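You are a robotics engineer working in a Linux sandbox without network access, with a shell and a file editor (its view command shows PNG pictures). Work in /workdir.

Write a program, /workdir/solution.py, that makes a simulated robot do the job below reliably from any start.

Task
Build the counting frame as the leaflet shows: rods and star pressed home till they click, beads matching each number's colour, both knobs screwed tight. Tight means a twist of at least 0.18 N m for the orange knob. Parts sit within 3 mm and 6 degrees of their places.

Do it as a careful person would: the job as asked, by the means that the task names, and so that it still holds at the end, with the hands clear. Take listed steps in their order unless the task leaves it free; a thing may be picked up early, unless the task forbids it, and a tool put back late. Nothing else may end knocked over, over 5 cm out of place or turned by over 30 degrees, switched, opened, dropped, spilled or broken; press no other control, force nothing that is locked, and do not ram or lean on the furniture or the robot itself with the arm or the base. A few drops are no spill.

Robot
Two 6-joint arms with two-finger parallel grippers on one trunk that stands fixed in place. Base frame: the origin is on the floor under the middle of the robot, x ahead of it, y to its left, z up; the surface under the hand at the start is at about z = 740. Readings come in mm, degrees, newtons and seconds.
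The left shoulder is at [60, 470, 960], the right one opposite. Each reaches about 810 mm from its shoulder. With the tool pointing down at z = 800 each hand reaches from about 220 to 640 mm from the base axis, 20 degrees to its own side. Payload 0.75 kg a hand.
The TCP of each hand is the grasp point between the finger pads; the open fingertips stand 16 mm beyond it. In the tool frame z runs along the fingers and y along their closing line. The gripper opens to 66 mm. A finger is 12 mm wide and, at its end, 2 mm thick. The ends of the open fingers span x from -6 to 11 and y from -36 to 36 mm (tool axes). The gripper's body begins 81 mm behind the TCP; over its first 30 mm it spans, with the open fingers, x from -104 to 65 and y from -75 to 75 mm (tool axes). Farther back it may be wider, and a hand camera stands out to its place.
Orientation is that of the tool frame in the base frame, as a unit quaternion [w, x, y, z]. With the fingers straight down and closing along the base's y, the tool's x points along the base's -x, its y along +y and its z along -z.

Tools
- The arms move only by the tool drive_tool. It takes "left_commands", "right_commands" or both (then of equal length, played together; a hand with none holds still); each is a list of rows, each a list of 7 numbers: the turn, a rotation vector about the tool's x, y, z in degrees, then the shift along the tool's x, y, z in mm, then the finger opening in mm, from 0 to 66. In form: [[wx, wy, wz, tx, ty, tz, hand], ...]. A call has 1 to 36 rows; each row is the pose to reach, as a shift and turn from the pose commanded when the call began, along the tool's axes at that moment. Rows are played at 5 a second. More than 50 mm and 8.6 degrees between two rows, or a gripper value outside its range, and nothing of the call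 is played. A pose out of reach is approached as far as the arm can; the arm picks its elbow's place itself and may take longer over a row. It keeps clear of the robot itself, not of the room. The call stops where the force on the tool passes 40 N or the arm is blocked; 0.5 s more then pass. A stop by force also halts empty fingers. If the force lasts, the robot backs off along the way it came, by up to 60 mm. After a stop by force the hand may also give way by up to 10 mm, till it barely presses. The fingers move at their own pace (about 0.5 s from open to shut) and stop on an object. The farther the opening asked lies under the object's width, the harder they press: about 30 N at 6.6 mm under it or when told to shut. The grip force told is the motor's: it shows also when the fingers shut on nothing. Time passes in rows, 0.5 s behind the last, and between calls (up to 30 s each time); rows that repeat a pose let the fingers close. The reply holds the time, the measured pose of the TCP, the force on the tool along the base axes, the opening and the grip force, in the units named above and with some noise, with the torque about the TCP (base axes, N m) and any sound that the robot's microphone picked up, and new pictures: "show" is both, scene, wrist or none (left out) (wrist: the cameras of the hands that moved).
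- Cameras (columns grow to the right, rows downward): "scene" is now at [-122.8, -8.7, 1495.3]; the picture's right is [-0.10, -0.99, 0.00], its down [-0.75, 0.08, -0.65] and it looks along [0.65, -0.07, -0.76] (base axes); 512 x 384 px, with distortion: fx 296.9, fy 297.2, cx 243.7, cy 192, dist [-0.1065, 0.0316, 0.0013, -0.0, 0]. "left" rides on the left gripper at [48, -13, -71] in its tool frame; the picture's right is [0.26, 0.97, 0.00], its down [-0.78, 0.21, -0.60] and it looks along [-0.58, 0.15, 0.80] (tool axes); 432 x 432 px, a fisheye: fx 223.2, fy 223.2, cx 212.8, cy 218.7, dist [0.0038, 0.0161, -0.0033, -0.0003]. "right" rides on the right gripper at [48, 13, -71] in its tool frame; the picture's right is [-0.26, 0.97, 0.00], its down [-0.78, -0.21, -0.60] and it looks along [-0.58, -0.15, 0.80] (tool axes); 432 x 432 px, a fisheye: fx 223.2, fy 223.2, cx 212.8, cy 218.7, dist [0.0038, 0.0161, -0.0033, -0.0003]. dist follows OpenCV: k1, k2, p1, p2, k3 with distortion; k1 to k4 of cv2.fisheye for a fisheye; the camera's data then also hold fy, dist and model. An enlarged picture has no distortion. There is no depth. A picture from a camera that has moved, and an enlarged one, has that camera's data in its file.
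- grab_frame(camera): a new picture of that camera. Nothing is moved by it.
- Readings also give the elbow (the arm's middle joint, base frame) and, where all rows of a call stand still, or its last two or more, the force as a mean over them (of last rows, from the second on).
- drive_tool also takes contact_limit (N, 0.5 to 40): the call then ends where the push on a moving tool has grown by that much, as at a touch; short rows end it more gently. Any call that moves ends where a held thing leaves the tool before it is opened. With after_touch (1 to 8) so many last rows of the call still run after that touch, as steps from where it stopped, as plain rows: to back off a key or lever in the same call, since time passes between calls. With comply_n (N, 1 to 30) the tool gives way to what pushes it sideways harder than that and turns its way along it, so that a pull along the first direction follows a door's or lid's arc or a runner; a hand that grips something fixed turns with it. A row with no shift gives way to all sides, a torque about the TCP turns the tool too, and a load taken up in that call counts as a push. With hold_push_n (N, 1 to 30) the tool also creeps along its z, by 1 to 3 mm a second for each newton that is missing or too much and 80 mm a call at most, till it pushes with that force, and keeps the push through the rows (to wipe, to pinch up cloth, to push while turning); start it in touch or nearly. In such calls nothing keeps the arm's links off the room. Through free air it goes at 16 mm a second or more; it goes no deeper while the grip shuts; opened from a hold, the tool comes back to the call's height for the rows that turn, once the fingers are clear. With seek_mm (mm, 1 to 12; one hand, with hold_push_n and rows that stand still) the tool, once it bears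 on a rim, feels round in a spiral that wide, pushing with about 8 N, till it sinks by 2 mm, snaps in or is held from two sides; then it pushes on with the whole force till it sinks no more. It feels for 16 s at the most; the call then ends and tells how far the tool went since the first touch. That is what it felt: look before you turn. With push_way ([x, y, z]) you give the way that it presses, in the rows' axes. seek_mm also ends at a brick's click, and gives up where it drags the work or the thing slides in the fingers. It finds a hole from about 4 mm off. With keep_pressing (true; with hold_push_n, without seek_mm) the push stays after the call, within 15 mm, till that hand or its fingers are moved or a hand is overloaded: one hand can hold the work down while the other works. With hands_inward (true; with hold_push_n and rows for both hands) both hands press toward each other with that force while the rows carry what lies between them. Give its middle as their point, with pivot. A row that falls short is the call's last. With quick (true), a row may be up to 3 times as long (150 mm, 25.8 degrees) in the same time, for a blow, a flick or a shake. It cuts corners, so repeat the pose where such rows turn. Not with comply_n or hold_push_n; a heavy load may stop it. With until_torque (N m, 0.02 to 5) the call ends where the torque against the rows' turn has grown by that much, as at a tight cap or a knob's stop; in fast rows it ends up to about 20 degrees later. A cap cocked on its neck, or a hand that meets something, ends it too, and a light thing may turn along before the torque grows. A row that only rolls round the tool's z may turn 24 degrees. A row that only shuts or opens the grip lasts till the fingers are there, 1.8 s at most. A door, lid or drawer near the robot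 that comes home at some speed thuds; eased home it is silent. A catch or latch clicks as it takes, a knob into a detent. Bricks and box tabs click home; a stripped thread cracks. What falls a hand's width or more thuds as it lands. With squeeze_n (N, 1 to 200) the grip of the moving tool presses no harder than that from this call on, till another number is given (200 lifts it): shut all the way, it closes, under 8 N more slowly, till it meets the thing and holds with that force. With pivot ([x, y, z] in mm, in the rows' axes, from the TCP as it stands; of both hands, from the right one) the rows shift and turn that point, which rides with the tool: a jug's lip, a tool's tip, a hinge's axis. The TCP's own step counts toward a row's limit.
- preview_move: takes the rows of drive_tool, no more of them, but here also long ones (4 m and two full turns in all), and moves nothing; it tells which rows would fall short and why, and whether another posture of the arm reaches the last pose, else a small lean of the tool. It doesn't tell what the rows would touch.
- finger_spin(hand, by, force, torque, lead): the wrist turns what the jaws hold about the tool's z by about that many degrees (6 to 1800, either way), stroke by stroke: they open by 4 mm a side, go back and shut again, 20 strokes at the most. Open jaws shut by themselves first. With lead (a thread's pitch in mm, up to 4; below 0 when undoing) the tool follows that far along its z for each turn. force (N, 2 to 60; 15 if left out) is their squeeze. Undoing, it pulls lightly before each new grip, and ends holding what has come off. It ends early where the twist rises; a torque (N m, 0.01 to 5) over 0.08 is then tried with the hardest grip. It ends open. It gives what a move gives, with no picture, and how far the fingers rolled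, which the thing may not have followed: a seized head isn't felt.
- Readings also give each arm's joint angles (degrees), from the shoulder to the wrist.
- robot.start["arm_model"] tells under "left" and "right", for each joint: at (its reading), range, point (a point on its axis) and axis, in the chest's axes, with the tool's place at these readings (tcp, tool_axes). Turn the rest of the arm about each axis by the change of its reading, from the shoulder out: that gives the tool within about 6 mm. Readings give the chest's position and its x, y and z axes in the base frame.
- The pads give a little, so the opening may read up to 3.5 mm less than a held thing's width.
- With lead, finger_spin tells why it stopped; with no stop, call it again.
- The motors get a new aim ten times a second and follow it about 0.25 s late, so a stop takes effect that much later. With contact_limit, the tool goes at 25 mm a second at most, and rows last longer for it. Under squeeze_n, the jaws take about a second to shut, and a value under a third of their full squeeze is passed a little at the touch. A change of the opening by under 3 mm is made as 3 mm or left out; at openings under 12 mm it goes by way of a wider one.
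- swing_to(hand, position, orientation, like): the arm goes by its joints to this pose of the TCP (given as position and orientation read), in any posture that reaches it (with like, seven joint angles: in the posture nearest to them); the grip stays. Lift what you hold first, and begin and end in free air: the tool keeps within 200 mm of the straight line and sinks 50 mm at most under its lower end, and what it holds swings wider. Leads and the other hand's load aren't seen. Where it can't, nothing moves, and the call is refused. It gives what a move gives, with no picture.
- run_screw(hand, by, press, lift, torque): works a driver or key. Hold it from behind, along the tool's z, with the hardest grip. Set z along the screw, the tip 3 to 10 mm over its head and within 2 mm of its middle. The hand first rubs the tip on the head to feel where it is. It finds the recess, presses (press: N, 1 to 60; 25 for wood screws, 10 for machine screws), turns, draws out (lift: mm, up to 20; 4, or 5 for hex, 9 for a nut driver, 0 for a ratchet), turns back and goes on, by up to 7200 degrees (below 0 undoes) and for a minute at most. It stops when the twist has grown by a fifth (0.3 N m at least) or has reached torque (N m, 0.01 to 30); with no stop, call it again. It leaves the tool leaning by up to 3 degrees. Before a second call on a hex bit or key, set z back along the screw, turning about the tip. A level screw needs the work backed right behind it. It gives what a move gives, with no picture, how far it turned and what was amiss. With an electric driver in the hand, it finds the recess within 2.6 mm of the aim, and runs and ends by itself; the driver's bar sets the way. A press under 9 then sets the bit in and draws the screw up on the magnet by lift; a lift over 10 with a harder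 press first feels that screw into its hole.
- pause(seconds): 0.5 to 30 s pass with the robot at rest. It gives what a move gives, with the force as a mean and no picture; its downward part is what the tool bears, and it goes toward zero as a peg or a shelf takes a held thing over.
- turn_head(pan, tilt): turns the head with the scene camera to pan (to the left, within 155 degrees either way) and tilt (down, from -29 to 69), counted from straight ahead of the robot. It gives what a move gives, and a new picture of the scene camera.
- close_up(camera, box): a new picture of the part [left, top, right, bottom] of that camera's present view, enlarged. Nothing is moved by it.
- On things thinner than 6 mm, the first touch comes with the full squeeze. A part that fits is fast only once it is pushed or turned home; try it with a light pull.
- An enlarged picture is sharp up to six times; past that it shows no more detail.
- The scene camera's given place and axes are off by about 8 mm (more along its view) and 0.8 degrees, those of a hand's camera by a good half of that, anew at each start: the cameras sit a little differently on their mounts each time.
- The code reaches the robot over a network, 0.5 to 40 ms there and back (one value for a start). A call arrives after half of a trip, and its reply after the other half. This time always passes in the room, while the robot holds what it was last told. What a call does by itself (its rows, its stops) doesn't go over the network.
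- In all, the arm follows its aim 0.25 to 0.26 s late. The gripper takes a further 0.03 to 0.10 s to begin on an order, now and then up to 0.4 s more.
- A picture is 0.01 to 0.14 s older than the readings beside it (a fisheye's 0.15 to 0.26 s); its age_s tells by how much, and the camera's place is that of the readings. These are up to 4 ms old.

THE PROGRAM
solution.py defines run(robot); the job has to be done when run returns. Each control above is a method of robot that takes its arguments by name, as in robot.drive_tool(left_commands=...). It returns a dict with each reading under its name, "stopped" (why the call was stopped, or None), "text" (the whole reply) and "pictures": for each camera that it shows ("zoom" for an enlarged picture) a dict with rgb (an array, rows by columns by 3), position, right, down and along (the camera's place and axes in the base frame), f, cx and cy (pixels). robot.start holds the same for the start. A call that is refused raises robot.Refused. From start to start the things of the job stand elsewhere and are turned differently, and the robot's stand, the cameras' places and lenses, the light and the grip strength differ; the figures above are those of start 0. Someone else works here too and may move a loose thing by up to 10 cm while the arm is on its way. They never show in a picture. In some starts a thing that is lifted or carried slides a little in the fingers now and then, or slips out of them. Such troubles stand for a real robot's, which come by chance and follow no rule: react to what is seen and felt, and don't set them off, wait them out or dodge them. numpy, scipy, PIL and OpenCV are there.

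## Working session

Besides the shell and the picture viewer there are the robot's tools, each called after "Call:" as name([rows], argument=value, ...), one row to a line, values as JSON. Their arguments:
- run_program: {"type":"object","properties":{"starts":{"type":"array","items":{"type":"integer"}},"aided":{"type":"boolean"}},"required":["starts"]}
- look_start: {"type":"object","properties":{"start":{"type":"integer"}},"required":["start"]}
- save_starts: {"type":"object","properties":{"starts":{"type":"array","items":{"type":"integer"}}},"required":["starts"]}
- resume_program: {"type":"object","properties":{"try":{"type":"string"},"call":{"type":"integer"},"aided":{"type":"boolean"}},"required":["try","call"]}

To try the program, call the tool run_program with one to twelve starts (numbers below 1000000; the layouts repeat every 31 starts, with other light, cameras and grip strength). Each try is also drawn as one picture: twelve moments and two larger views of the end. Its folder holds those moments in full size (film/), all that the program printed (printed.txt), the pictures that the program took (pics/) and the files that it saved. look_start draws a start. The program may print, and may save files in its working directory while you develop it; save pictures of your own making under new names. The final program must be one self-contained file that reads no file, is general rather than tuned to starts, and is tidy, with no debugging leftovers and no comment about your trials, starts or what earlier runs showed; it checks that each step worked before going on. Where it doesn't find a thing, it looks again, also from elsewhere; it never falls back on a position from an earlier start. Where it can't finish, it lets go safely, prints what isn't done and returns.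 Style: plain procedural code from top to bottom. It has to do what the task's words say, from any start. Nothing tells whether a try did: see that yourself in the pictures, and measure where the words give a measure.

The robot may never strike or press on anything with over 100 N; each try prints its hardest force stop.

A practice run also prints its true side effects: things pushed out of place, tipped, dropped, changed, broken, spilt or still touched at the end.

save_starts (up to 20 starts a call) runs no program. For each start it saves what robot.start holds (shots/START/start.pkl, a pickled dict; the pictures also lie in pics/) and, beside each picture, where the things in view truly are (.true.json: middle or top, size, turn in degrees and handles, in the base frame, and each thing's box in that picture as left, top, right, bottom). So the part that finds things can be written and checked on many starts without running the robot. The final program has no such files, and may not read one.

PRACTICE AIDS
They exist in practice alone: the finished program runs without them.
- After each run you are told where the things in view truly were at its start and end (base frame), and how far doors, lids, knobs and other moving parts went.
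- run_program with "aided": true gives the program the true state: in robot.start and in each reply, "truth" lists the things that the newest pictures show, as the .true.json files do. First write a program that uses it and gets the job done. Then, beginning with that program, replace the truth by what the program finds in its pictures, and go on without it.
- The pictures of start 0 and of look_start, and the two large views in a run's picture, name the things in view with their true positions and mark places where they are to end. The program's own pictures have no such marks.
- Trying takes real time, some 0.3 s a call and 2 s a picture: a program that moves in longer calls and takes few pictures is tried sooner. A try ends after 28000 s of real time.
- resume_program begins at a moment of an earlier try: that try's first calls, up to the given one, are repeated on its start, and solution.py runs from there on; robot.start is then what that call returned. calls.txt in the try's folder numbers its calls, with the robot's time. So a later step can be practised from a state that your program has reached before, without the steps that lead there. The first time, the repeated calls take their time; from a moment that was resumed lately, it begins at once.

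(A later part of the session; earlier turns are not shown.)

View /workdir/view/a.png

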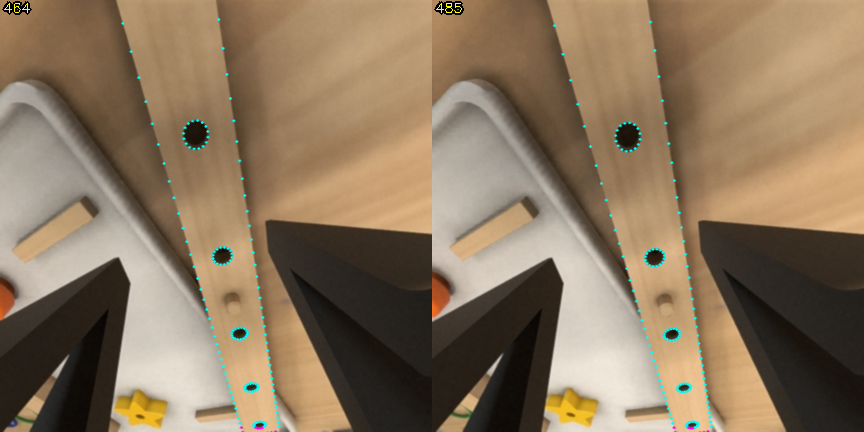

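```bash
cd /workdir && ls && wc -l src/*.py
```

```text
&1
build.sh
cal.pkl
core.py
exp
lib0.py
lv.py
mot0.py
pics
rodset.pkl
runs
shots
sight.pkl
solution.py
src
src_037b
src_old
start0
strokes.pkl
tools
view
vis0.py
x0.pkl
   168 src/a_geometry.py
   130 src/b_motion.py
   207 src/c_vision.py
    80 src/d_base.py
   127 src/e_calibration.py
   270 src/f_parts.py
   125 src/g_survey.py
   152 src/h_hand.py
    64 src/h_search.py
   142 src/i_drag.py
   298 src/j_pick.py
   193 src/k_place.py
   151 src/l_fasten.py
   105 src/m_job.py
    11 src/z_run.py
  2223 total
```

```bash
cd /workdir && cat src/f_parts.py src/g_survey.py
```

```text
# ---------------------------------------------------------------- the loose parts
# The frame of each lies in its middle, with z along its hole or length. The rail's x runs along it,
# and the star's x toward one of its points.

HEIGHTS = {'rod': 126.0, 'rail': 12.0, 'knob': 24.0, 'star': 13.0, **dict.fromkeys(COLOURS, 18.0)}
RADII = {'rod': 4.0, 'rail': 14.0, 'knob': 14.0, 'star': 26.0, **dict.fromkeys(COLOURS, 15.0)}
PAINT_OF = {'knob': 'orange', 'star': 'yellow', **{colour: colour for colour in COLOURS}}
TRAY_FLOOR, HOLDER_FLOOR, HOLDER_TOP = 5.0, 9.0, 35.0
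RAIL_HALF, PEG_HEIGHT = 135.0, 9.0
RAIL_HOLES = np.array([[along, 0.0, 6.0] for along in (-122, -75, -25, 25, 75, 122)])


def rounded_rim(radius, height, rim):
    angles = np.radians([0, 22.5, 45, 67.5, 90])
    return list(zip(radius - rim + rim * np.cos(angles), height + np.sign(height) * rim * (np.sin(angles) - 1)))


def star_point(angle):
    corners = np.vstack([ring(level(angle) * 23, 3, 24)[0], level(angle + 36) * 14, level(angle - 36) * 14, np.zeros(3)])
    return np.vstack([corners + UP * 6.5, corners - UP * 6.5])


BODIES = {'knob': [lathe(rounded_rim(14, 12, 4) + [(14, -3.4)]), lathe([(8.7, -3.4), (8.7, -12)])],
          'star': [star_point(angle) for angle in range(0, 360, 72)],
          'post': [lathe([(9, -90), (9, -19.8), (8.2, -19)]), lathe([(4, -19), (4, -1.2), (2.8, 0)])],
          'rod': [lathe([(2.8, -63), (4, -61.8), (4, 61.8), (2.8, 63)])],
          **dict.fromkeys(COLOURS, [lathe(rounded_rim(15, 9, 3.2) + rounded_rim(15, -9, 3.2))])}


def rail_shape(eye):
    corners = np.array([[RAIL_HALF * x, 14.0 * y, 6.0] for x, y in ((-1, -1), (1, -1), (1, 1), (-1, 1), (-1, -1))])
    sides = [(np.linspace(start, end, count + 2)[1:-1], np.tile(unit(end - start), (count, 1)))
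             for start, end, count in zip(corners, corners[1:], (40, 8, 40, 8))]
    holes = [ring(hole, 4.45) for hole in RAIL_HOLES]
    return [(*map(np.vstack, zip(*holes)), 'hole'), (*map(np.vstack, zip(*sides)), 'wood')]


def rod_shape(eye):
    """The flanks of a rod and, more closely set, the rims of its ends. From near by, the end's bevel shows too."""
    points, tangents = silhouette(BODIES['rod'], eye, 0.6)
    kept = (np.abs(tangents[:, 2]) < 0.9) | (np.arange(len(points)) % 4 == 0)
    outlines = [(points[kept], tangents[kept], 'wood')]
    if eye[2] > 80 and length(eye) < 400:
        points, tangents = ring(UP * 61.8, 4.0, 28)
        near = np.sum(unit(points * [1, 1, 0]) * unit(eye - points), 1) > 0.15
        outlines += [(points[near], tangents[near], 'wood'), (*ring(UP * 63, 2.8, 24), 'wood')]
    return outlines


def tip_shape(eye):
    """The end of a held rod that stands out from the fingers."""
    points, tangents, _ = rod_shape(eye)[0]
    return [(points[points[:, 2] < 15], tangents[points[:, 2] < 15], 'any')]


def post_shape(eye):
    """The outline of a post with its stud; its frame lies in the stud's tip."""
    points, tangents = silhouette(BODIES['post'], eye, 1.0)
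    stud, shaft = points[:, 2] > -17, (points[:, 2] < -17) & (points[:, 2] > -85) & (np.arange(len(points)) % 2 == 0)
    return [(points[stud], tangents[stud], 'steel'), (points[shaft], tangents[shaft], 'wood')]


def shape_of(kind):
    if kind in PAINT_OF:
        return lambda eye: [(*silhouette(BODIES[kind], eye, 1.5), PAINT_OF[kind])]
    return {'rail': rail_shape, 'rod': rod_shape, 'tip': tip_shape, 'post': post_shape}[kind]


def outlines_of(kind, eye, hidden):
    """The outlines of a part but for what lies between the two heights that are hidden."""
    outlines = [(points, tangents, edge, (points[:, 2] < hidden[0]) | (points[:, 2] > hidden[1])) for points, tangents, edge in shape_of(kind)(eye)]
    return [(points[kept], tangents[kept], edge) for points, tangents, edge, kept in outlines]


def fitted(views, kind, pose, spread, reaches=(4.0, 2.5, 1.5, 1.0), pivot=0.0, hidden=(99, 99)):
    """A part fitted to views. Its spread holds for the point at the pivot's height."""
    def shape(eye):
        return [(points - UP * pivot, tangents, edge) for points, tangents, edge in outlines_of(kind, eye + UP * pivot, hidden)]

    part = fit(views, new_part(shape, pose @ frame(UP * pivot), spread), reaches)
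    part.kind, part.pose = kind, part.pose @ frame(-UP * pivot)
    return part


def best_of(parts):
    return max(parts, key=lambda part: part.support, default=None)


def upright(part):
    return part.pose[2, 2] > 0.75


def lying(position, heading):
    """The pose of a thing that lies on its side, with its z along the heading."""
    return frame(position, turn(UP * heading) @ turn([0, 90, 0]))


def floor_behind(job, view, point, rise):
    """The height of what a thing lies on that is seen toward this point, with its middle so far over that."""
    local = carry(inverse(job.base), on_level(view, project(view, point), job.base[2, 3] + rise)[0])
    return job.base[2, 3] if np.all(np.abs(local[:2]) < BASE_HALF[:2]) else job.table + TRAY_FLOOR


def painted_parts(job, view, kind):
    """The beads of one colour, the knobs or the star that a view shows, upright or fallen over."""
    parts = []
    for place in patches(view, painted(view.image, PAINT_OF[kind]), job.table + TRAY_FLOOR + HEIGHTS[kind] / 2, 250, 2200):
        floor = floor_behind(job, view, place, HEIGHTS[kind] / 2)
        place = on_level(view, project(view, place), floor + HEIGHTS[kind] / 2)[0]
        part = best_of(fitted([view], kind, frame(place, yaw=yaw), [6, 6, 3, 2, 2, 20 if kind == 'star' else 0.1])
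                       for yaw in ((0, 18, 36, 54) if kind == 'star' else (0,)))
        if part.support < 0.8 and kind != 'star':
            place = on_level(view, project(view, place), floor + RADII[kind] - 2)[0]
            poses = [lying(place, heading) for heading in range(0, 360 if kind == 'knob' else 180, 30)]
            poses += [frame(place, turn([180, 0, 0]))] * (kind == 'knob')
            fallen = best_of(fitted([view], kind, pose, [6, 6, 3, 4, 4, 15]) for pose in poses)
            part = fallen if fallen.support > max(part.support + 0.15, 0.75) else part
        if part.support > 0.45:
            parts.append(part)
    return parts


def greenness(image):
    """A measure in which the rods' paler wood exceeds the other wood and the white trays."""
    return image @ np.float32([-0.53, 1.0, -0.47]) / (image.sum(-1) + 30) * 1000


def outline_pixels(view, pose, points, tangents, moves):
    """Where an outline of a thing at this pose shows after each of the moves, and the picture's ways along and across it."""
    points, tangents = carry(pose, points), tangents @ pose[:3, :3].T
    normals = unit(np.cross(points - view.pose[:3, 3], tangents))
    return project(view, points + moves[:, None]), *(unit(project(view, points + 0.1 * way) - project(view, points)) for way in (tangents, normals))


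def contrast(image, pixels, way):
    return sample(image, pixels + way) - sample(image, pixels - way)


def plainest_rod(view, poses, moves, hidden):
    """Tries a rod at each of these poses, shifted by each of the moves. Gives the pose at which its outline
    stands out best, the first pose and short moves being favoured, and how plainly it does (about 1 at best)."""
    image = cv2.GaussianBlur(view.image, (0, 0), 0.8)
    shades, tint = np.log(image + 25) * 100, cv2.GaussianBlur(greenness(image), (0, 0), 1.2)
    woody = ((image[..., 0] > 1.2 * image[..., 2]) | (image[..., 0] < 90)).astype(np.float32)
    best = (-np.inf, None, 0.0)
    for pose in poses:
        outlines = outlines_of('rod', carry(inverse(pose), view.pose[:3, 3]), hidden)[:2]
        pixels, along, across = outline_pixels(view, pose, *map(np.vstack, zip(*[outline[:2] for outline in outlines])), moves)
        edge = length(contrast(shades, pixels, 2 * across)) - length(contrast(shades, pixels, 2 * along))
        signs = np.clip(edge / 14, -0.3, 1) + 0.6 * np.clip(contrast(tint, pixels, -4 * across) / 5, -1, 1)
        sums = np.sum((signs * sample(woody, pixels - 4 * across) - 0.25) * in_picture(view, pixels), 1)
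        scores = sums - 0.15 * (length(moves) + length(step_between(poses[0], pose)[3:]))
        if scores.max() > best[0]:
            best = scores.max(), shifted(pose, moves[scores.argmax()]), sums[scores.argmax()] / len(along)
    return best[1:]


def rod_tint(view):
    """How much greener than the wood round it each pixel is, and which pixels are of wood."""
    image = cv2.GaussianBlur(view.image, (0, 0), 1.0)
    tint = greenness(image)
    woody = (image[..., 2] < 0.85 * image[..., 0]) & (image[..., 2] > 0.45 * image[..., 0]) & (image[..., 0] > 60) & (tint < 25)
    around = cv2.medianBlur(np.clip(np.where(woody, tint, 0) * 4 + 128, 0, 255).astype(np.uint8), 31) / np.float32(4) - 32
    return np.clip(tint - around, -2, 6) * woody, woody


def rod_likeness(view, tint, woody, axis, height):
    """How much each pixel looks like the middle of a rod with this axis, at about this height."""
    pixels = all_pixels(view)
    places = on_level(view, pixels, height).reshape(*woody.shape, 3)
    along = unit(project(view, places + axis) - pixels)
    across = along[..., ::-1] * [1, -1]
    slopes = np.stack([cv2.Sobel(view.image, cv2.CV_32F, 1 - way, way) / 8 for way in (0, 1)], -1)
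    edge = np.clip(length(np.sum(slopes * across[:, :, None], -1)) - length(np.sum(slopes * along[:, :, None], -1)), 0, 6).astype(np.float32)
    half = across * (RADII['rod'] * view.focal / length(places - view.pose[:3, 3]))[..., None]
    return (np.minimum(sample(edge, pixels + half), sample(edge, pixels - half)) * woody + tint).astype(np.float32)


def rods_along(view, likeness, axis, height, seen):
    """Rods with this axis whose upper end is at this height and shows for the length seen."""
    ends = on_level(view, np.argwhere(likeness > 3)[:, ::-1], height)[:30000]
    if not len(ends):
        return []
    inside, beyond = (sample(likeness, project(view, ends[:, None] + np.outer(steps, axis)))
                      for steps in (-np.arange(1, seen, 3), np.arange(6, 24, 3)))
    scores = inside.mean(1) + 0.4 * (inside[:, :6].mean(1) - beyond.mean(1) - np.quantile(inside, 0.5, 1))
    rods = []
    while len(rods) < 6 and scores.max() > 3.0:
        end = ends[scores.argmax()]
        rods.append((scores.max(), end - axis * HEIGHTS['rod'] / 2))
        column = project(view, end + np.outer([100, -120], axis))
        scores[distance_to_segments(project(view, ends), column[:1], column[1:]) < 8 * view.focal / length(end - view.pose[:3, 3])] = 0
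    return rods


def standing_rods(job, view):
    """The rods that stand upright, in the holder or beside it."""
    top = job.table + HOLDER_FLOOR + HEIGHTS['rod']
    likeness = rod_likeness(view, *rod_tint(view), UP, top - 50)
    rods = []
    for score, middle in rods_along(view, likeness, UP, top, 95):
        if len(job.holder) and length(job.holder[:, :2] - middle[:2]).min() > 40:
            middle = on_level(view, project(view, middle + UP * 63), top - HOLDER_FLOOR + 1)[0] - UP * 63
            score *= sample(newness(job, view), project(view, middle + grid([0], [0], range(-55, 60, 5)))[None]).mean()
        rods.append(fitted([view], 'rod', frame(middle), [4, 4, 0.5, 1, 1, 0.1], (2, 1.5), 60.0, (-70, -35)))
        rods[-1].support *= min(score / 8, 1.0)
    return [rod for rod in rods if rod.support > 0.35 and rod.pose[0, 3] > 330]


def newness(job, view):
    """How much each pixel differs, from 0 to 1, from what the head's camera saw before the building began."""
    if view.camera is not job.scene or not job.earlier:
        return np.ones(view.image.shape[:2], np.float32)
    old = min(job.earlier, key=lambda old: length(old.centre / old.focal - view.centre / view.focal))
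    change = length(view.image - sample(old.image, (all_pixels(view) - view.centre) * old.focal / view.focal + old.centre))
    return np.clip(cv2.blur(change, (5, 5)) / 12 - 0.8, 0, 1)


def fallen_rods(job, view):
    """Rods that lie on their side, as new strips of paler wood between two edges. Their support is how clearly that shows."""
    tint, woody = rod_tint(view)
    layers, height = np.dstack([view.image, tint, woody, newness(job, view)]).astype(np.float32), job.table + RADII['rod'] + 1
    middle, ticks, found = on_level(view, np.array(woody.shape[::-1]) / 2, height)[0], np.arange(-300, 300, 1.5), []
    for heading in range(0, 180, 3):
        places = middle + ticks[:, None, None] * level(heading) + ticks[:, None] * level(heading + 90)
        pixels = project(view, places)
        chart = np.dstack([sample(layers[..., :3], pixels), sample(layers[..., 3:], pixels)])
        along, across = (length(np.gradient(chart[..., :3], axis=axis)) for axis in (0, 1))
        edge = cv2.dilate(np.clip(across - along, 0, 12), np.ones((1, 2)))
        likeness = (np.minimum(np.roll(edge, 3, 1), np.roll(edge, -3, 1)) / 2 * chart[..., 4] + chart[..., 3]) * chart[..., 5] * in_picture(view, pixels)
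        thirds = [np.roll(cv2.blur(likeness.astype(np.float32), (1, 27)), shift, 0) for shift in (-28, 0, 28, -58, 58)]
        scores = (np.mean(thirds[:3], 0) + np.min(thirds[:3], 0)) / 2 - 0.2 * np.maximum(*thirds[3:])
        peaks = (scores == cv2.dilate(scores, np.ones((41, 9)))) & (scores > 2)
        found += [(score, place, heading) for score, place in zip(scores[peaks], places[peaks])]
    rods, strips = [], []
    for score, place, heading in sorted(found, key=lambda peak: -peak[0]):
        strip = place + np.outer([-70, 70, -25, 25], level(heading))
        if all(distance_to_segments(strip[2:], other[:1], other[1:2]).max() > 12 for other in strips):
            strips.append(strip)
            for floor in {floor_behind(job, view, point, 4.0) for point in strip[2:]}:
                pose = lying(on_level(view, project(view, place), floor + 2.5)[0], heading)
                rods.append(Record(kind='rod', pose=pose, support=score / 10, count=40))
    return rods


def rails_in_view(job, view):
    """The rail as found by the row of its holes. The outer ones tell it from the rods' holder."""
    grey, height = view.image.sum(-1), job.table + 22
    size = int(14 * view.focal / length(on_level(view, view.centre, height)[0] - view.pose[:3, 3])) | 1
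    around = cv2.morphologyEx(grey, cv2.MORPH_CLOSE, cv2.getStructuringElement(cv2.MORPH_ELLIPSE, (size, size)))
    dark = (grey < 0.6 * around) & (view.image[..., 0] >= view.image[..., 2]) & (around > 150)
    spots, guesses = patches(view, dark, height, 10, 90), []
    for one, other in itertools.permutations(spots[:80], 2):
        if abs(length(other - one) - 50) < 5:
            places = (one + other) / 2 + np.outer(RAIL_HOLES[:, 0] / 50, other - one)
            misses = length(places[:, None] - spots).min(1)
            matched = misses < 5 + np.abs(RAIL_HOLES[:, 0]) / 30
            if matched.sum() >= 4 and (matched[0] or matched[-1]):
                guesses.append((np.minimum(misses, 9).sum(), frame((one + other) / 2 - UP * 6, yaw=bearing(other - one))))
    rail = best_of(fitted([view], 'rail', pose @ frame([0, 0, 6], turn([roll, 0, 0])) @ frame([0, 0, -6]), [10, 10, 10, 12, 12, 4], (6, 4, 3, 2, 1.5))
                   for _, pose in sorted(guesses, key=lambda guess: guess[0])[:4] for roll in (-25, 0, 25))
    return [rail] if rail and rail.support > 0.4 else []


def parts_in_view(job, view, kind):
    if kind in PAINT_OF:
        return painted_parts(job, view, kind)
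    return rails_in_view(job, view) if kind == 'rail' else standing_rods(job, view)


# ---------------------------------------------------------------- what lies on the table
# Obstacles are rows of balls: x, y, z and radius.

TILES = ((545, 0), (545, -340), (545, 340), (330, -260), (330, 260), (330, 0))
PLATFORM_EDGE, PLATFORM_TOP, LEAFLET_EDGE, TRAY_DEPTH = 180.0, 835.0, 715.0, 312.0


def balls(points, radius):
    points = np.reshape(points, (-1, 3))
    return np.c_[points, np.full(len(points), radius)]


def grid(*ticks):
    return np.array(list(itertools.product(*ticks)), float)


def balls_of(kind):
    if kind == 'rod':
        return balls(grid([0], [0], np.linspace(-59, 59, 21)), 4.0)
    if kind == 'rail':
        return balls(np.vstack([grid(np.linspace(-129, 129, 31), [-8, 8], [0]), UP * 9]), 6.2)
    half = HEIGHTS[kind] / 2 - 3
    return balls([ring(UP * height, RADII[kind] - 3, 14)[0] for height in (-half, 0, half)], 3.2)


BALLS = {kind: balls_of(kind) for kind in HEIGHTS}
BLOCK_BALLS = balls(grid(np.linspace(-138, 138, 24), np.linspace(-53, 53, 10), [-7]), 7.5)
POST_BALLS = np.vstack([balls(grid([0], [0], np.arange(5, 92, 7)), 9.5), balls(grid([0], [0], np.arange(95, 114, 6)), 4.5)])
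SHOULDER_BALLS = balls([ring([60, side, height], 75, 20)[0] for side in (470, -470) for height in range(850, 1000, 25)], 15.0)
LANE = balls(grid(range(230, 460, 20), range(-150, 131, 20), [TABLE]), 10.0)


def placed(pose, cloud):
    return np.c_[carry(pose, cloud[:, :3]), cloud[:, 3]]


def obstacles(job, without=None):
    """All that a hand has to keep clear of, but for one part or one post, given by its number."""
    clouds = [SHOULDER_BALLS, job.rims, job.holder, placed(job.base, BLOCK_BALLS)]
    clouds += [placed(job.base @ frame(post), POST_BALLS) for number, post in enumerate(POSTS) if number is not without]
    clouds += [placed(job.base @ part.pose, BALLS[part.kind]) for part in job.built if part is not without]
    clouds += [placed(part.pose, BALLS[part.kind]) for part in job.loose if part is not without]
    return np.vstack(clouds)


def tray_rims(job, views):
    """The rims of the white trays, from the near part of the table as seen from above."""
    cell = 4.0
    xs, ys = np.arange(230, 600, cell), np.arange(-620, 620, cell)
    places = grid(xs, ys, [job.table + 17]).reshape(len(xs), len(ys), 3)
    white = np.zeros(places.shape[:2], np.uint8)
    for view in views:
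        colours = sample(view.image, project(view, places))
        white |= in_picture(view, project(view, places)) & (colours[..., 2] > 0.8 * colours[..., 0]) & (colours.min(-1) > 75)
    rims = [np.zeros((0, 4))]
    for contour in cv2.findContours(cv2.morphologyEx(white, cv2.MORPH_OPEN, np.ones((3, 3))), cv2.RETR_EXTERNAL, cv2.CHAIN_APPROX_SIMPLE)[0]:
        corners = cv2.boxPoints(cv2.minAreaRect(contour))[:, ::-1] * cell + [xs[0], ys[0]]
        one, other = np.c_[corners[np.argsort(corners[:, 0])[:2]], np.full(2, job.table + 11)]
        if cv2.contourArea(contour) * cell ** 2 > 8000 and 150 < length(other - one) < 320:
            across = unit(other - one)
            back = np.cross(across, UP) * np.sign(across[1])
            corners = np.array([one, other, other, one]) + 7 * np.outer([1, -1, -1, 1], across) + np.outer([9, 9, TRAY_DEPTH, TRAY_DEPTH], back)
            rims += [balls(np.linspace(start, end, 32), 7.0) for start, end in zip(corners, np.roll(corners, 1, 0))]
    return np.vstack(rims)


def in_line(view, points, cloud, margin):
    """The share of these points that a view shows within a margin of the balls of a cloud."""
    scale = length(cloud[:, :3] - view.pose[:3, 3]) / view.focal
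    gaps = length(project(view, np.reshape(points, (-1, 1, 3))) - project(view, cloud[:, :3])) * scale - cloud[:, 3]
    return np.mean(gaps.min(1, initial=np.inf) < margin)


def on_the_frame(job, view, part):
    """Whether what looks like a part is rather something of the frame itself."""
    if part.kind == 'rail':
        return bool(np.all(np.abs(carry(inverse(job.base), part.pose[:3, 3]))[:2] < [BASE_HALF[0], 45]))
    alike = [placed(job.base @ seat, BALLS[kind]) for _, kind, seat in STEPS[:len(job.built) + 1] if kind == part.kind]
    if part.kind == 'rod':
        alike += [placed(job.base @ frame(post), POST_BALLS) for post in POSTS]
        if upright(part):
            alike = [np.vstack([*alike, placed(job.base, BLOCK_BALLS)])]
    points = placed(part.pose, BALLS['rod'])[:, :3] if part.kind == 'rod' else part.pose[:3, 3]
    return any(in_line(view, points, cloud, 7.0) > 0.6 for cloud in alike)


def believable(job, view, parts):
    """Those of these parts that lie loose, but for any at a place where a hand has looked for it in vain."""
    return [part for part in parts if part.pose[0, 3] < LEAFLET_EDGE + 10 and not on_the_frame(job, view, part)
            and all(other.kind != part.kind or length(other.pose[:3, 3] - part.pose[:3, 3]) > 12 for other in job.phantoms)]


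def distinct(parts):
    """These parts with the clearest first, and each only once."""
    kept = []
    for part in sorted(parts, key=lambda part: -part.support * min(part.count, 40)):
        if all(length(part.pose[:3, 3] - other.pose[:3, 3]) > 20 for other in kept):
            kept.append(part)
    return kept


def head_views(job):
    return [look(job, job.scene, grid([x - 175, x + 185], [y - 175, y + 175], [job.table, job.table + 60])) for x, y in TILES]


def note_holder(job):
    """Takes the holder to lie under the row of standing rods, once all four are seen."""
    rods = np.array([part.pose[:3, 3] for part in job.loose if part.kind == 'rod' and upright(part)])
    if len(rods) == 4 and length(rods - rods.mean(0)).max() < 85:
        way = np.linalg.svd(rods - rods.mean(0))[2][0]
        middle = np.append(rods.mean(0)[:2], job.table + HOLDER_TOP - 8)
        job.holder = balls(middle + grid(np.arange(-92, 93, 11.5), [-8, 8]) @ [way, np.cross(UP, way)], 8.5)


def survey(job):
    """Looks the whole table over with the head's camera and notes the loose parts and the trays."""
    views = head_views(job)
    job.rims, job.loose = tray_rims(job, views), []
    for kind, count in {'rod': 4, 'rail': 1, 'knob': 2, 'star': 1, 'purple': 1, 'blue': 2, 'red': 3, 'green': 4}.items():
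        count -= sum(part.kind == kind for part in [*job.built, job.left.load, job.right.load] if part)
        job.loose += distinct([part for view in views if count for part in believable(job, view, parts_in_view(job, view, kind))])[:count]
    note_holder(job)
    log('survey', [(p.kind, *p.pose[:3, 3].round().astype(int).tolist(), round(p.pose[2, 2].item(), 1), round(float(p.support), 2)) for p in job.loose])
```

```bash
cd /workdir && cat src/j_pick.py src/h_search.py
```

```text
# ---------------------------------------------------------------- picking up

# The height on the part at which it is pinched, how far along the fingers that lies, and its width there.
PINCH = {'rod': (48.0, 3.0, 8.0), 'rail': (1.5, 10.0, 28.0), 'knob': (3.5, 10.0, 28.0), 'star': (1.5, 11.0, 44.0),
         **dict.fromkeys(COLOURS, (2.5, 10.0, 30.0))}
SPIN_STEP = {'rail': 180, 'star': 72}
TILTS = (0, 10, 20, 30, 40, 50, -40, -50)
FINGERTIP = np.array([1.0, 0.0, 16.0])
FLIP = frame(np.zeros(3), turn([0, 180, 0]))


def hold_of(kind, spin, tilt, along=0.0, back=0.0):
    """The tool's pose in the frame of a part that it pinches."""
    height, depth, _ = PINCH[kind]
    axes = tool_axes(spin, tilt)
    return frame([along, 0, height] - (depth + back) * axes[:, 2], axes)


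def holds_of(part, tilt):
    """The ways to pinch a part with this tilt of the tool against its axis, in groups that are alike
    for what follows, each with what it costs."""
    if part.kind == 'rail':
        return [([hold_of('rail', spin, tilt, along, back)], abs(along) / 20 + back / 2)
                for spin in (0, 180) for along in (0, -50, 50) for back in (0, 4.5)]
    if part.kind == 'star':
        return [([shifted(hold_of('star', point + side, tilt), 4.0 * level(point))], 0) for point in range(0, 360, 72) for side in (90, -90)]
    if abs(part.pose[2, 2]) > 0.75:
        return [([hold_of(part.kind, spin, tilt) for spin in range(0, 360, 15)], 0)]
    return [([hold_of(part.kind, bearing(part.pose[2, :2]) + 180 * (tilt > 0), tilt, 0, 12 * (part.kind == 'rod'))], 0)]


def best_pose(job, arm, poses, opening, cloud, rise):
    """The best of these working poses by the room in the joints and round the hand, with its mark."""
    best, boxes = (-np.inf, None), hand_boxes(opening)
    for mark, pose in sorted([(ease(arm, [pose, shifted(pose, UP * rise)]), pose) for pose in poses if pose[2, 2] < -0.5], key=lambda pair: -pair[0]):
        if mark > best[0]:
            room = min(clearance(pose, boxes, cloud), clearance(shifted(pose, UP * 15), boxes, cloud), lowest(pose, boxes) - job.table + 4)
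            best = max(best, (mark + 0.25 * min(room - 8, 0) + 2.5 * min(room - 2, 0), pose), key=lambda pair: pair[0])
    return best


def spun(target, kind):
    """The poses of a part that are as good as the target, given its symmetry."""
    return [target @ frame(np.zeros(3), yaw=spin) for spin in range(0, 360, SPIN_STEP.get(kind, 15))]


def plan_pick(job, arm, part, target, tilts):
    """The best way to take a part such that it can be brought to the target too."""
    cloud, width, best = obstacles(job, part), PINCH[part.kind][2], Record(mark=-np.inf)
    turned = [] if upright(part) or part.kind in ('knob', 'rail') else [part.pose @ FLIP]
    for pose, tilt, gap in itertools.product([part.pose] + turned, tilts, (18.0, 9.0)):
        for group, cost in holds_of(Record(kind=part.kind, pose=pose), tilt):
            cost += min(abs(tilt), 50) / 25 + (18 - gap) / 6
            if 6 - cost > best.mark:
                mark, tool = best_pose(job, arm, [pose @ hold for hold in group], width + gap, cloud, 45)
                if mark + 3 - cost > best.mark:
                    mark += best_pose(job, arm, [goal @ group[0] for goal in spun(target, part.kind)], width + 8, cloud, 35)[0] - cost
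                    if mark > best.mark:
                        best = Record(mark=mark, arm=arm, part=part, pose=pose, tool=tool, opening=width + gap)
    return best


def look_at_rod(job, arm, rod):
    """A standing or fallen rod as the hand's camera finds it near its noted place, or None."""
    view = look(job, arm, carry(rod.pose, [[0, 0, 63], [0, 0, -10 if upright(rod) else -63]]), 24)
    if upright(rod):
        hidden, spread, poses = (-70, -25), [2, 2, 1.5, 0.7, 0.7, 0.1], [rod.pose]
        moves = grid(np.arange(-18, 18.1, 0.75), np.arange(-18, 18.1, 0.75), [-1.5, 0, 1.5])
    else:
        hidden, spread, heading = (99, 99), [2, 2, 1.5, 2, 2, 2], bearing(rod.pose[:3, 2])
        poses = [lying(rod.pose[:3, 3] + UP * 63 * np.sin(np.radians(abs(slope))), heading + more) @ frame(np.zeros(3), turn([0, slope, 0]))
                 for more in (0, -2, 2, -4, 4, -6, 6) for slope in (0, -5, 5, -10, 10, -16, 16)]
        moves = grid(range(-18, 19, 2), range(-15, 16), [-3, 2]) @ turn(UP * heading).T
    pose, plainness = plainest_rod(view, poses, moves, hidden)
    seen = fitted([view], 'rod', pose, spread, (1.5, 1, 1), 60.0 * upright(rod), hidden)
    log('look rod plain', plainness, 'support', seen.support, seen.count, 'step', step_between(rod.pose, seen.pose))
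    return seen if plainness > 0.36 and seen.support > 0.55 else None


def look_at_part(job, arm, part):
    """The part as the hand's camera finds it at or near its noted place, or None."""
    kind, guesses = part.kind, [part.pose]
    if kind == 'rod':
        return look_at_rod(job, arm, part)
    view = look(job, arm, carry(part.pose, grid([-80, 80] if kind == 'rail' else [0], [0], [0])), RADII[kind] + 14)
    if kind == 'rail':
        spread = [6, 6, 4, 8, 8, 3]
        guesses += [shifted(part.pose, 6 * level(angle)) for angle in range(0, 360, 60)]
    elif abs(part.pose[2, 2]) > 0.75:
        spread = [6, 6, 2.5, 3, 3, 8 if kind == 'star' else 0.1]
    else:
        spread = [6, 6, 2.5, 6, 6, 12]
        guesses += [stepped(part.pose, np.array([0, 0, 0, 0, 0, angle])) for angle in (-40, -20, 20, 40, 180)]
    seen = best_of(fitted([view], kind, guess, spread, (7, 4, 2.5, 1.5, 1, 1)) for guess in guesses)
    log('look', kind, 'support', seen.support, seen.count, 'step', step_between(part.pose, seen.pose))
    return seen if seen.support > 0.45 and seen.count > 25 else None


def holding(arm):
    if arm.load is None:
        return False
    return 6 < arm.width < 10 if arm.load.kind == 'rod' else abs(arm.width + 1.5 - PINCH[arm.load.kind][2]) < 7


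def swung_grip(load, angle):
    """The grip on a load that has swung about the fingers' closing line."""
    pinch = frame(UP * PINCH[load.kind][1])
    return pinch @ frame(np.zeros(3), turn([0, angle, 0])) @ inverse(pinch) @ load.grip


def rod_in_hand(view, load):
    """The grip, swung and slid, at which a rod's tip stands out best and its upper end shows as a dark disc."""
    shades, best = np.log(view.image + 25) * 100, (-np.inf, None)
    moves = grid(np.arange(-1.5, 1.6, 0.5), np.arange(-18, 18.1, 0.75)) @ [[0, 1, 0], load.grip[:3, 2]]
    for angle in np.arange(-20, 20.1, 0.4):
        pose = swung_grip(load, angle)
        outlines = tip_shape(carry(inverse(pose), view.pose[:3, 3]))[0][:2], ring(UP * 63, 2.8, 24)
        tip, disc = (contrast(shades, pixels, 2 * across) for pixels, _, across in (outline_pixels(view, pose, *outline, moves) for outline in outlines))
        scores = np.minimum(2.5 * length(tip), 100).mean(1) + np.clip(2 * disc.mean(-1), -7, 24).mean(1) - 0.4 * length(moves) - 0.15 * abs(angle)
        best = max(best, (scores.max(), shifted(pose, moves[scores.argmax()])), key=lambda pair: pair[0])
    return best[1]


def look_at_held_rod(job, arm):
    """Measures how a rod sits in the hand. Its tip hardly shows against wood, so it is held over the dark platform."""
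    load = arm.load
    poses = [goal @ inverse(load.grip) for goal in spun(frame([120, arm.sign * 110, PLATFORM_TOP + 93]), 'rod')]
    travel(job, arm, max(poses, key=lambda pose: ease(arm, [pose]) + 2 * pose[1, 1]))
    ends = [carry(swung_grip(load, angle), UP * height) for angle, height in ((0, 70), (-20, -63), (20, -63))]
    view = look(job, arm, carry(arm.tool, ends), 14)
    view.pose = inverse(arm.tool) @ view.pose
    seen = fitted([view], 'tip', rod_in_hand(view, load), [0.2, 0.5, 0.2, 0.7, 1, 0.7], (1.5, 1, 1), PINCH['rod'][0])
    log('load rod plain support', seen.support, seen.count, 'step', step_between(load.grip, seen.pose), 'pinch', carry(inverse(seen.pose), UP * 3))
    if not holding(arm) or seen.support < 0.4:
        raise Mishap('the rod is not seen in the hand')
    load.grip = seen.pose


def look_at_load(job, arm):
    """Measures how any other part sits in the hand, where it may have slid or swung."""
    load, kind, fits = arm.load, arm.load.kind, []
    view = look(job, arm, carry(arm.tool @ load.grip, grid([-125, -75, 75, 125] if kind == 'rail' else [0], [0], [0])), RADII[kind] + 12)
    view.pose = inverse(arm.tool) @ view.pose
    for angle, slide in itertools.product((0, 5, -5, 10, -10, 18, -18), (0, 6, -6)):
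        seen = fitted([view], kind, shifted(swung_grip(load, angle), UP * slide), [4, 1.5, 4, 1, 3, 3 if kind in SPIN_STEP else 1], (5, 3, 2, 1.5, 1, 1))
        fits.append((seen, 0.005 * abs(angle) + 0.01 * abs(slide)))
        if fits[0][0].support > 0.55:
            break
    seen = max(fits, key=lambda pair: pair[0].support - pair[1])[0]
    log('load', kind, 'support', seen.support, seen.count, len(fits), 'step', step_between(load.grip, seen.pose), 'grip', seen.pose[:3, 3])
    if not holding(arm) or seen.count < 15:
        raise Mishap(f'the {kind} is not seen in the hand')
    load.grip = seen.pose


def pick(job, plan):
    """Takes a part and lifts it. Tells whether it did: a part that lies otherwise than noted needs a new plan."""
    arm, kind = plan.arm, plan.part.kind
    log('PICK', kind, arm.side, plan.mark, plan.opening, joints_for(arm, plan.tool), 'tilt', np.degrees(np.arccos(min(-plan.tool[2, 2], 1))), plan.pose[:3, 3])
    make_way(job, arm)
    travel(job, arm, shifted(plan.tool, UP * 45), plan.opening)
    seen = look_at_part(job, arm, Record(kind=kind, pose=plan.pose))
    if seen is None:
        job.phantoms.append(plan.part)
        raise Mishap(f'the {kind} is not where it was')
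    if length(step_between(plan.pose, seen.pose)[3:]) > 15:
        plan.part.pose = seen.pose
        return False
    pose = seen.pose @ inverse(plan.pose) @ plan.tool
    settle(arm, pose, UP * PINCH[kind][1], 0.7 if kind == 'knob' else 1.8, rise=35.0)
    if kind == 'rod' and not upright(seen):
        line(arm, shifted(arm.tool, -3 * UP), speed=2.0)
    set_grip(arm, SHUT)
    grip = inverse(arm.tool) @ seen.pose
    arm.load = Record(kind=kind, grip=shifted(grip, [0, (inverse(pose) @ seen.pose - grip)[1, 3], 0]), tries=0)
    log('grip', arm.width, step_between(pose, arm.tool), arm.reply[arm.side + '_grasp_force'])
    if not holding(arm):
        let_go(arm, plan.opening)
        raise Mishap(f'the fingers missed the {kind}')
    job.loose = [other for other in job.loose if other is not plan.part]
    lift(arm, 42.0)
    return True


def put_down(job, arm, place):
    """Sets the held part down at a pose on the table or, where the grip doesn't allow that, as it hangs."""
    load = arm.load
    mark, pose = best_pose(job, arm, [goal @ inverse(load.grip) for goal in spun(place, load.kind)], arm.width + 10, obstacles(job), 35)
    if mark < -30:
        pose = frame(place[:3, 3], tool_axes(bearing(place[:3, 3] - arm.shoulder), 10))
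        pose = shifted(pose, UP * (job.table + 1 - lowest(pose, hand_boxes(arm.width, load))))
    travel(job, arm, shifted(pose, UP * 35))
    line(arm, shifted(pose, UP * 10), shifted(pose, -UP), speed=4.0)
    job.loose.append(Record(kind=load.kind, pose=frame((arm.tool @ load.grip)[:3, 3], (pose @ load.grip)[:3, :3]), support=1.0))
    let_go(arm, PINCH[load.kind][2] + 12)


def move_part(job, plan, place):
    if pick(job, plan):
        (look_at_held_rod if plan.part.kind == 'rod' else look_at_load)(job, plan.arm)
        put_down(job, plan.arm, place)


def resting_places(job, part, arm, standing):
    """Free places on the table from which this arm takes a part easily, upright or on its side."""
    cloud, places = np.vstack([obstacles(job, part), job.lane]), []
    for spot in grid(range(250, 520, 30), range(-330, 331, 30), [job.table]):
        heading = bearing(spot - arm.shoulder)
        for yaw in (heading, 90) if part.kind == 'rail' else (heading,):
            place = frame(spot + UP * HEIGHTS[part.kind] / 2, yaw=yaw) if standing else lying(spot + UP * RADII[part.kind], yaw + 90)
            body = placed(place, BALLS[part.kind][::3])
            if 330 - 40 * (yaw == 90) < length(spot[:2] - arm.shoulder[:2]) < 550 and body[:, 0].min() > PLATFORM_EDGE + 45:
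                places += [place] * bool(np.min(length(body[:, None, :2] - cloud[:, :2]) - cloud[:, 3]) > 32)
    return places


def plan_relay(job, part, target):
    """A plan for laying a part elsewhere or another way up, such that it can then be brought to the target."""
    last, first = nearest_arm(job, target[:3, 3]), nearest_arm(job, part.pose[:3, 3])
    best, spot, cloud = Record(mark=-np.inf), None, obstacles(job, part)
    for standing in {'rod': [False], 'rail': [True]}.get(part.kind, [True, False]):
        places = resting_places(job, part, last if standing else first, standing)
        places.sort(key=lambda place: abs(length(place[:2, 3] - first.shoulder[:2]) - 480))
        if standing:
            holds = [hold for group, _ in holds_of(Record(kind=part.kind, pose=np.eye(4)), 0) for hold in group]
            places = (place for place in places if best_pose(job, last, [place @ hold for hold in holds], PINCH[part.kind][2] + 18, cloud, 45)[0] > 2)
        for place in itertools.islice(places, 5):
            plan = plan_pick(job, first, part, place, TILTS if standing else (90, 60, 120, 135))
            if plan.mark > best.mark:
                best, spot = plan, place
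        if best.mark > -6:
            break
    return best, spot


def on_edge(pose):
    """The pose of a leaning rail once it is tipped up onto its edge."""
    facing = level(bearing(pose[:3, 2]))
    foot = carry(pose, [0, -RADII['rail'] * np.sign(pose[2, 1]), -6])
    return frame(foot + 6 * facing + RADII['rail'] * UP, np.c_[np.cross(UP, facing), UP, facing])


def lay_flat(job, rail):
    """Pinches a leaning rail by its upper edge, and lets it tip onto its underside in a free place."""
    arm, cloud, edge = nearest_arm(job, rail.pose[:3, 3]), obstacles(job, rail), on_edge(rail.pose)
    holds = [frame(edge[:3, 3] + along * edge[:3, 0] + 6 * UP, tool_axes(yaw_of(edge) + spin, tilt)) @ frame(-FINGERTIP)
             for along in (0, -40, 40) for spin in (0, 180) for tilt in (0, 20)]
    hold = inverse(edge) @ best_pose(job, arm, holds, 58.0, cloud, 45)[1]
    make_way(job, arm)
    travel(job, arm, shifted(edge @ hold, UP * 45), 58.0)
    seen = look_at_part(job, arm, rail)
    if seen is None:
        raise Mishap('the rail is not where it was')
    settle(arm, on_edge(seen.pose) @ hold, FINGERTIP, 1.8, rise=35.0)
    set_grip(arm, SHUT)
    log('edge grip', arm.width)
    if arm.width > 7:
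        job.loose, arm.load = [part for part in job.loose if part is not rail], Record(kind='rail', grip=inverse(hold), tries=2)
        lift(arm, 42.0)
        places = sorted(resting_places(job, rail, arm, True), key=lambda place: length(place[:2, 3] - arm.tool[:2, 3]))
        tipped = [goal @ frame(9 * UP, turn([45, 0, 0])) @ hold for place in places[:6] for goal in spun(place, 'rail')]
        pose = best_pose(job, arm, tipped, 24.0, cloud, 35)[1]
        log('tipped', None if pose is None else joints_for(arm, pose))
        if pose is None:
            raise Stuck('there is no room to lay the rail flat')
        travel(job, arm, shifted(pose, UP * 35))
        line(arm, pose, speed=5.0)
    let_go(arm, 24.0, 0.0)
    line(arm, arm.tool @ frame(-25 * UP), speed=5.0)
    lift(arm, 30.0)
    retire(job, arm)
    survey(job)


def fetch(job, kind, target):
    """Takes a part of this kind such that it can be brought to the target, by way of the table if need be. Gives the arm."""
    for _ in range(6):
        parts = [part for part in job.loose if part.kind == kind]
        if not parts:
            raise Mishap(f'no loose {kind} is to be seen')
        if kind == 'rail' and not upright(parts[0]):
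            lay_flat(job, parts[0])
            continue
        plans = [plan_pick(job, arm, part, target, (0,) if kind == 'knob' else TILTS)
                 for part in parts for arm in (job.left, job.right) if length(part.pose[:2, 3] - arm.shoulder[:2]) < 780]
        plan = max(plans + [Record(mark=-np.inf)], key=lambda plan: plan.mark)
        relay, spot = plan_relay(job, min(parts, key=lambda part: part.pose[0, 3]), target) if plan.mark < -2 else (plan, None)
        log('plans', kind, plan.mark, relay.mark, None if spot is None else spot[:3, 3])
        if max(plan.mark, relay.mark) < -25:
            job.phantoms += parts
            raise Mishap(f'no hand can take the {kind} as it lies')
        if relay.mark - 4 > plan.mark:
            move_part(job, relay, spot)
        elif pick(job, plan):
            return plan.arm
    raise Mishap(f'the {kind} could not be taken')


# ---------------------------------------------------------------- looking again

def hand_views(job, places):
    """Views of these places on the table from above, each by the nearer hand's camera."""
    for x, y in places:
        place = np.array([x, y, job.table])
        arm = nearest_arm(job, place)
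        pose = None if arm.load else viewing_pose(arm, place, 340, 0, 5)
        if pose is not None:
            make_way(job, arm)
            travel(job, arm, pose, OPEN)
            yield look(job, arm, place + grid([-140, 140], [-140, 140], [0]))


def back_off(job):
    """Lifts the hands off whatever they were at. What they hold stays in them."""
    for arm in (job.left, job.right):
        if holding(arm):
            lift(arm, 40.0 * (arm.tool[2, 3] < job.table + 250))
        elif arm.tool[2, 3] < job.table + 250:
            let_go(arm, min(max(arm.width + 10, 24.0), OPEN), 40.0)
        else:
            arm.load = None


def find_base(job):
    """Notes where the base stands now. Where the head doesn't see it, the hands look for it."""
    retire(job, job.left)
    retire(job, job.right)
    found = base_from_head(job)
    if found is None:
        x, y = job.base[:2, 3]
        for view in hand_views(job, [(x, y), (x + 60, y - 60), (x + 60, y + 60), (x - 40, y - 100), (x - 40, y + 100)]):
            base = base_in_view(job, view, job.base)
            if base:
                found = view, base
                break
        retire(job, job.left)
        retire(job, job.right)
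    if found is None:
        raise Stuck('the base is not to be seen')
    add_placement(job, *found)


def hidden_parts(job, view, kind):
    """The parts of a kind in a view, with fallen rods too. The hands seek those only where the platform hides them from the head."""
    parts = parts_in_view(job, view, kind)
    if kind == 'rod':
        parts += [rod for rod in fallen_rods(job, view) if view.camera is job.scene or (rod.pose[0, 3] < 250 and rod.support > 0.45)]
    return believable(job, view, parts)


def search(job, kind):
    """Looks for a part that the survey has missed: once more with the head's camera, then with the hands'."""
    places = [(x, side * y) for side in (1, -1) for x, y in ((230, 110), (420, 60), (280, 330), (540, 260), (540, 460))]
    for views in itertools.chain([head_views(job)], ([view] for view in hand_views(job, places))):
        found = distinct([part for view in views for part in hidden_parts(job, view, kind)])
        log('search', kind, [(*p.pose[:3, 3].round().astype(int).tolist(), round(float(p.support), 2)) for p in found])
        if found:
            job.loose.append(found[0])
            return
    job.phantoms = []
```

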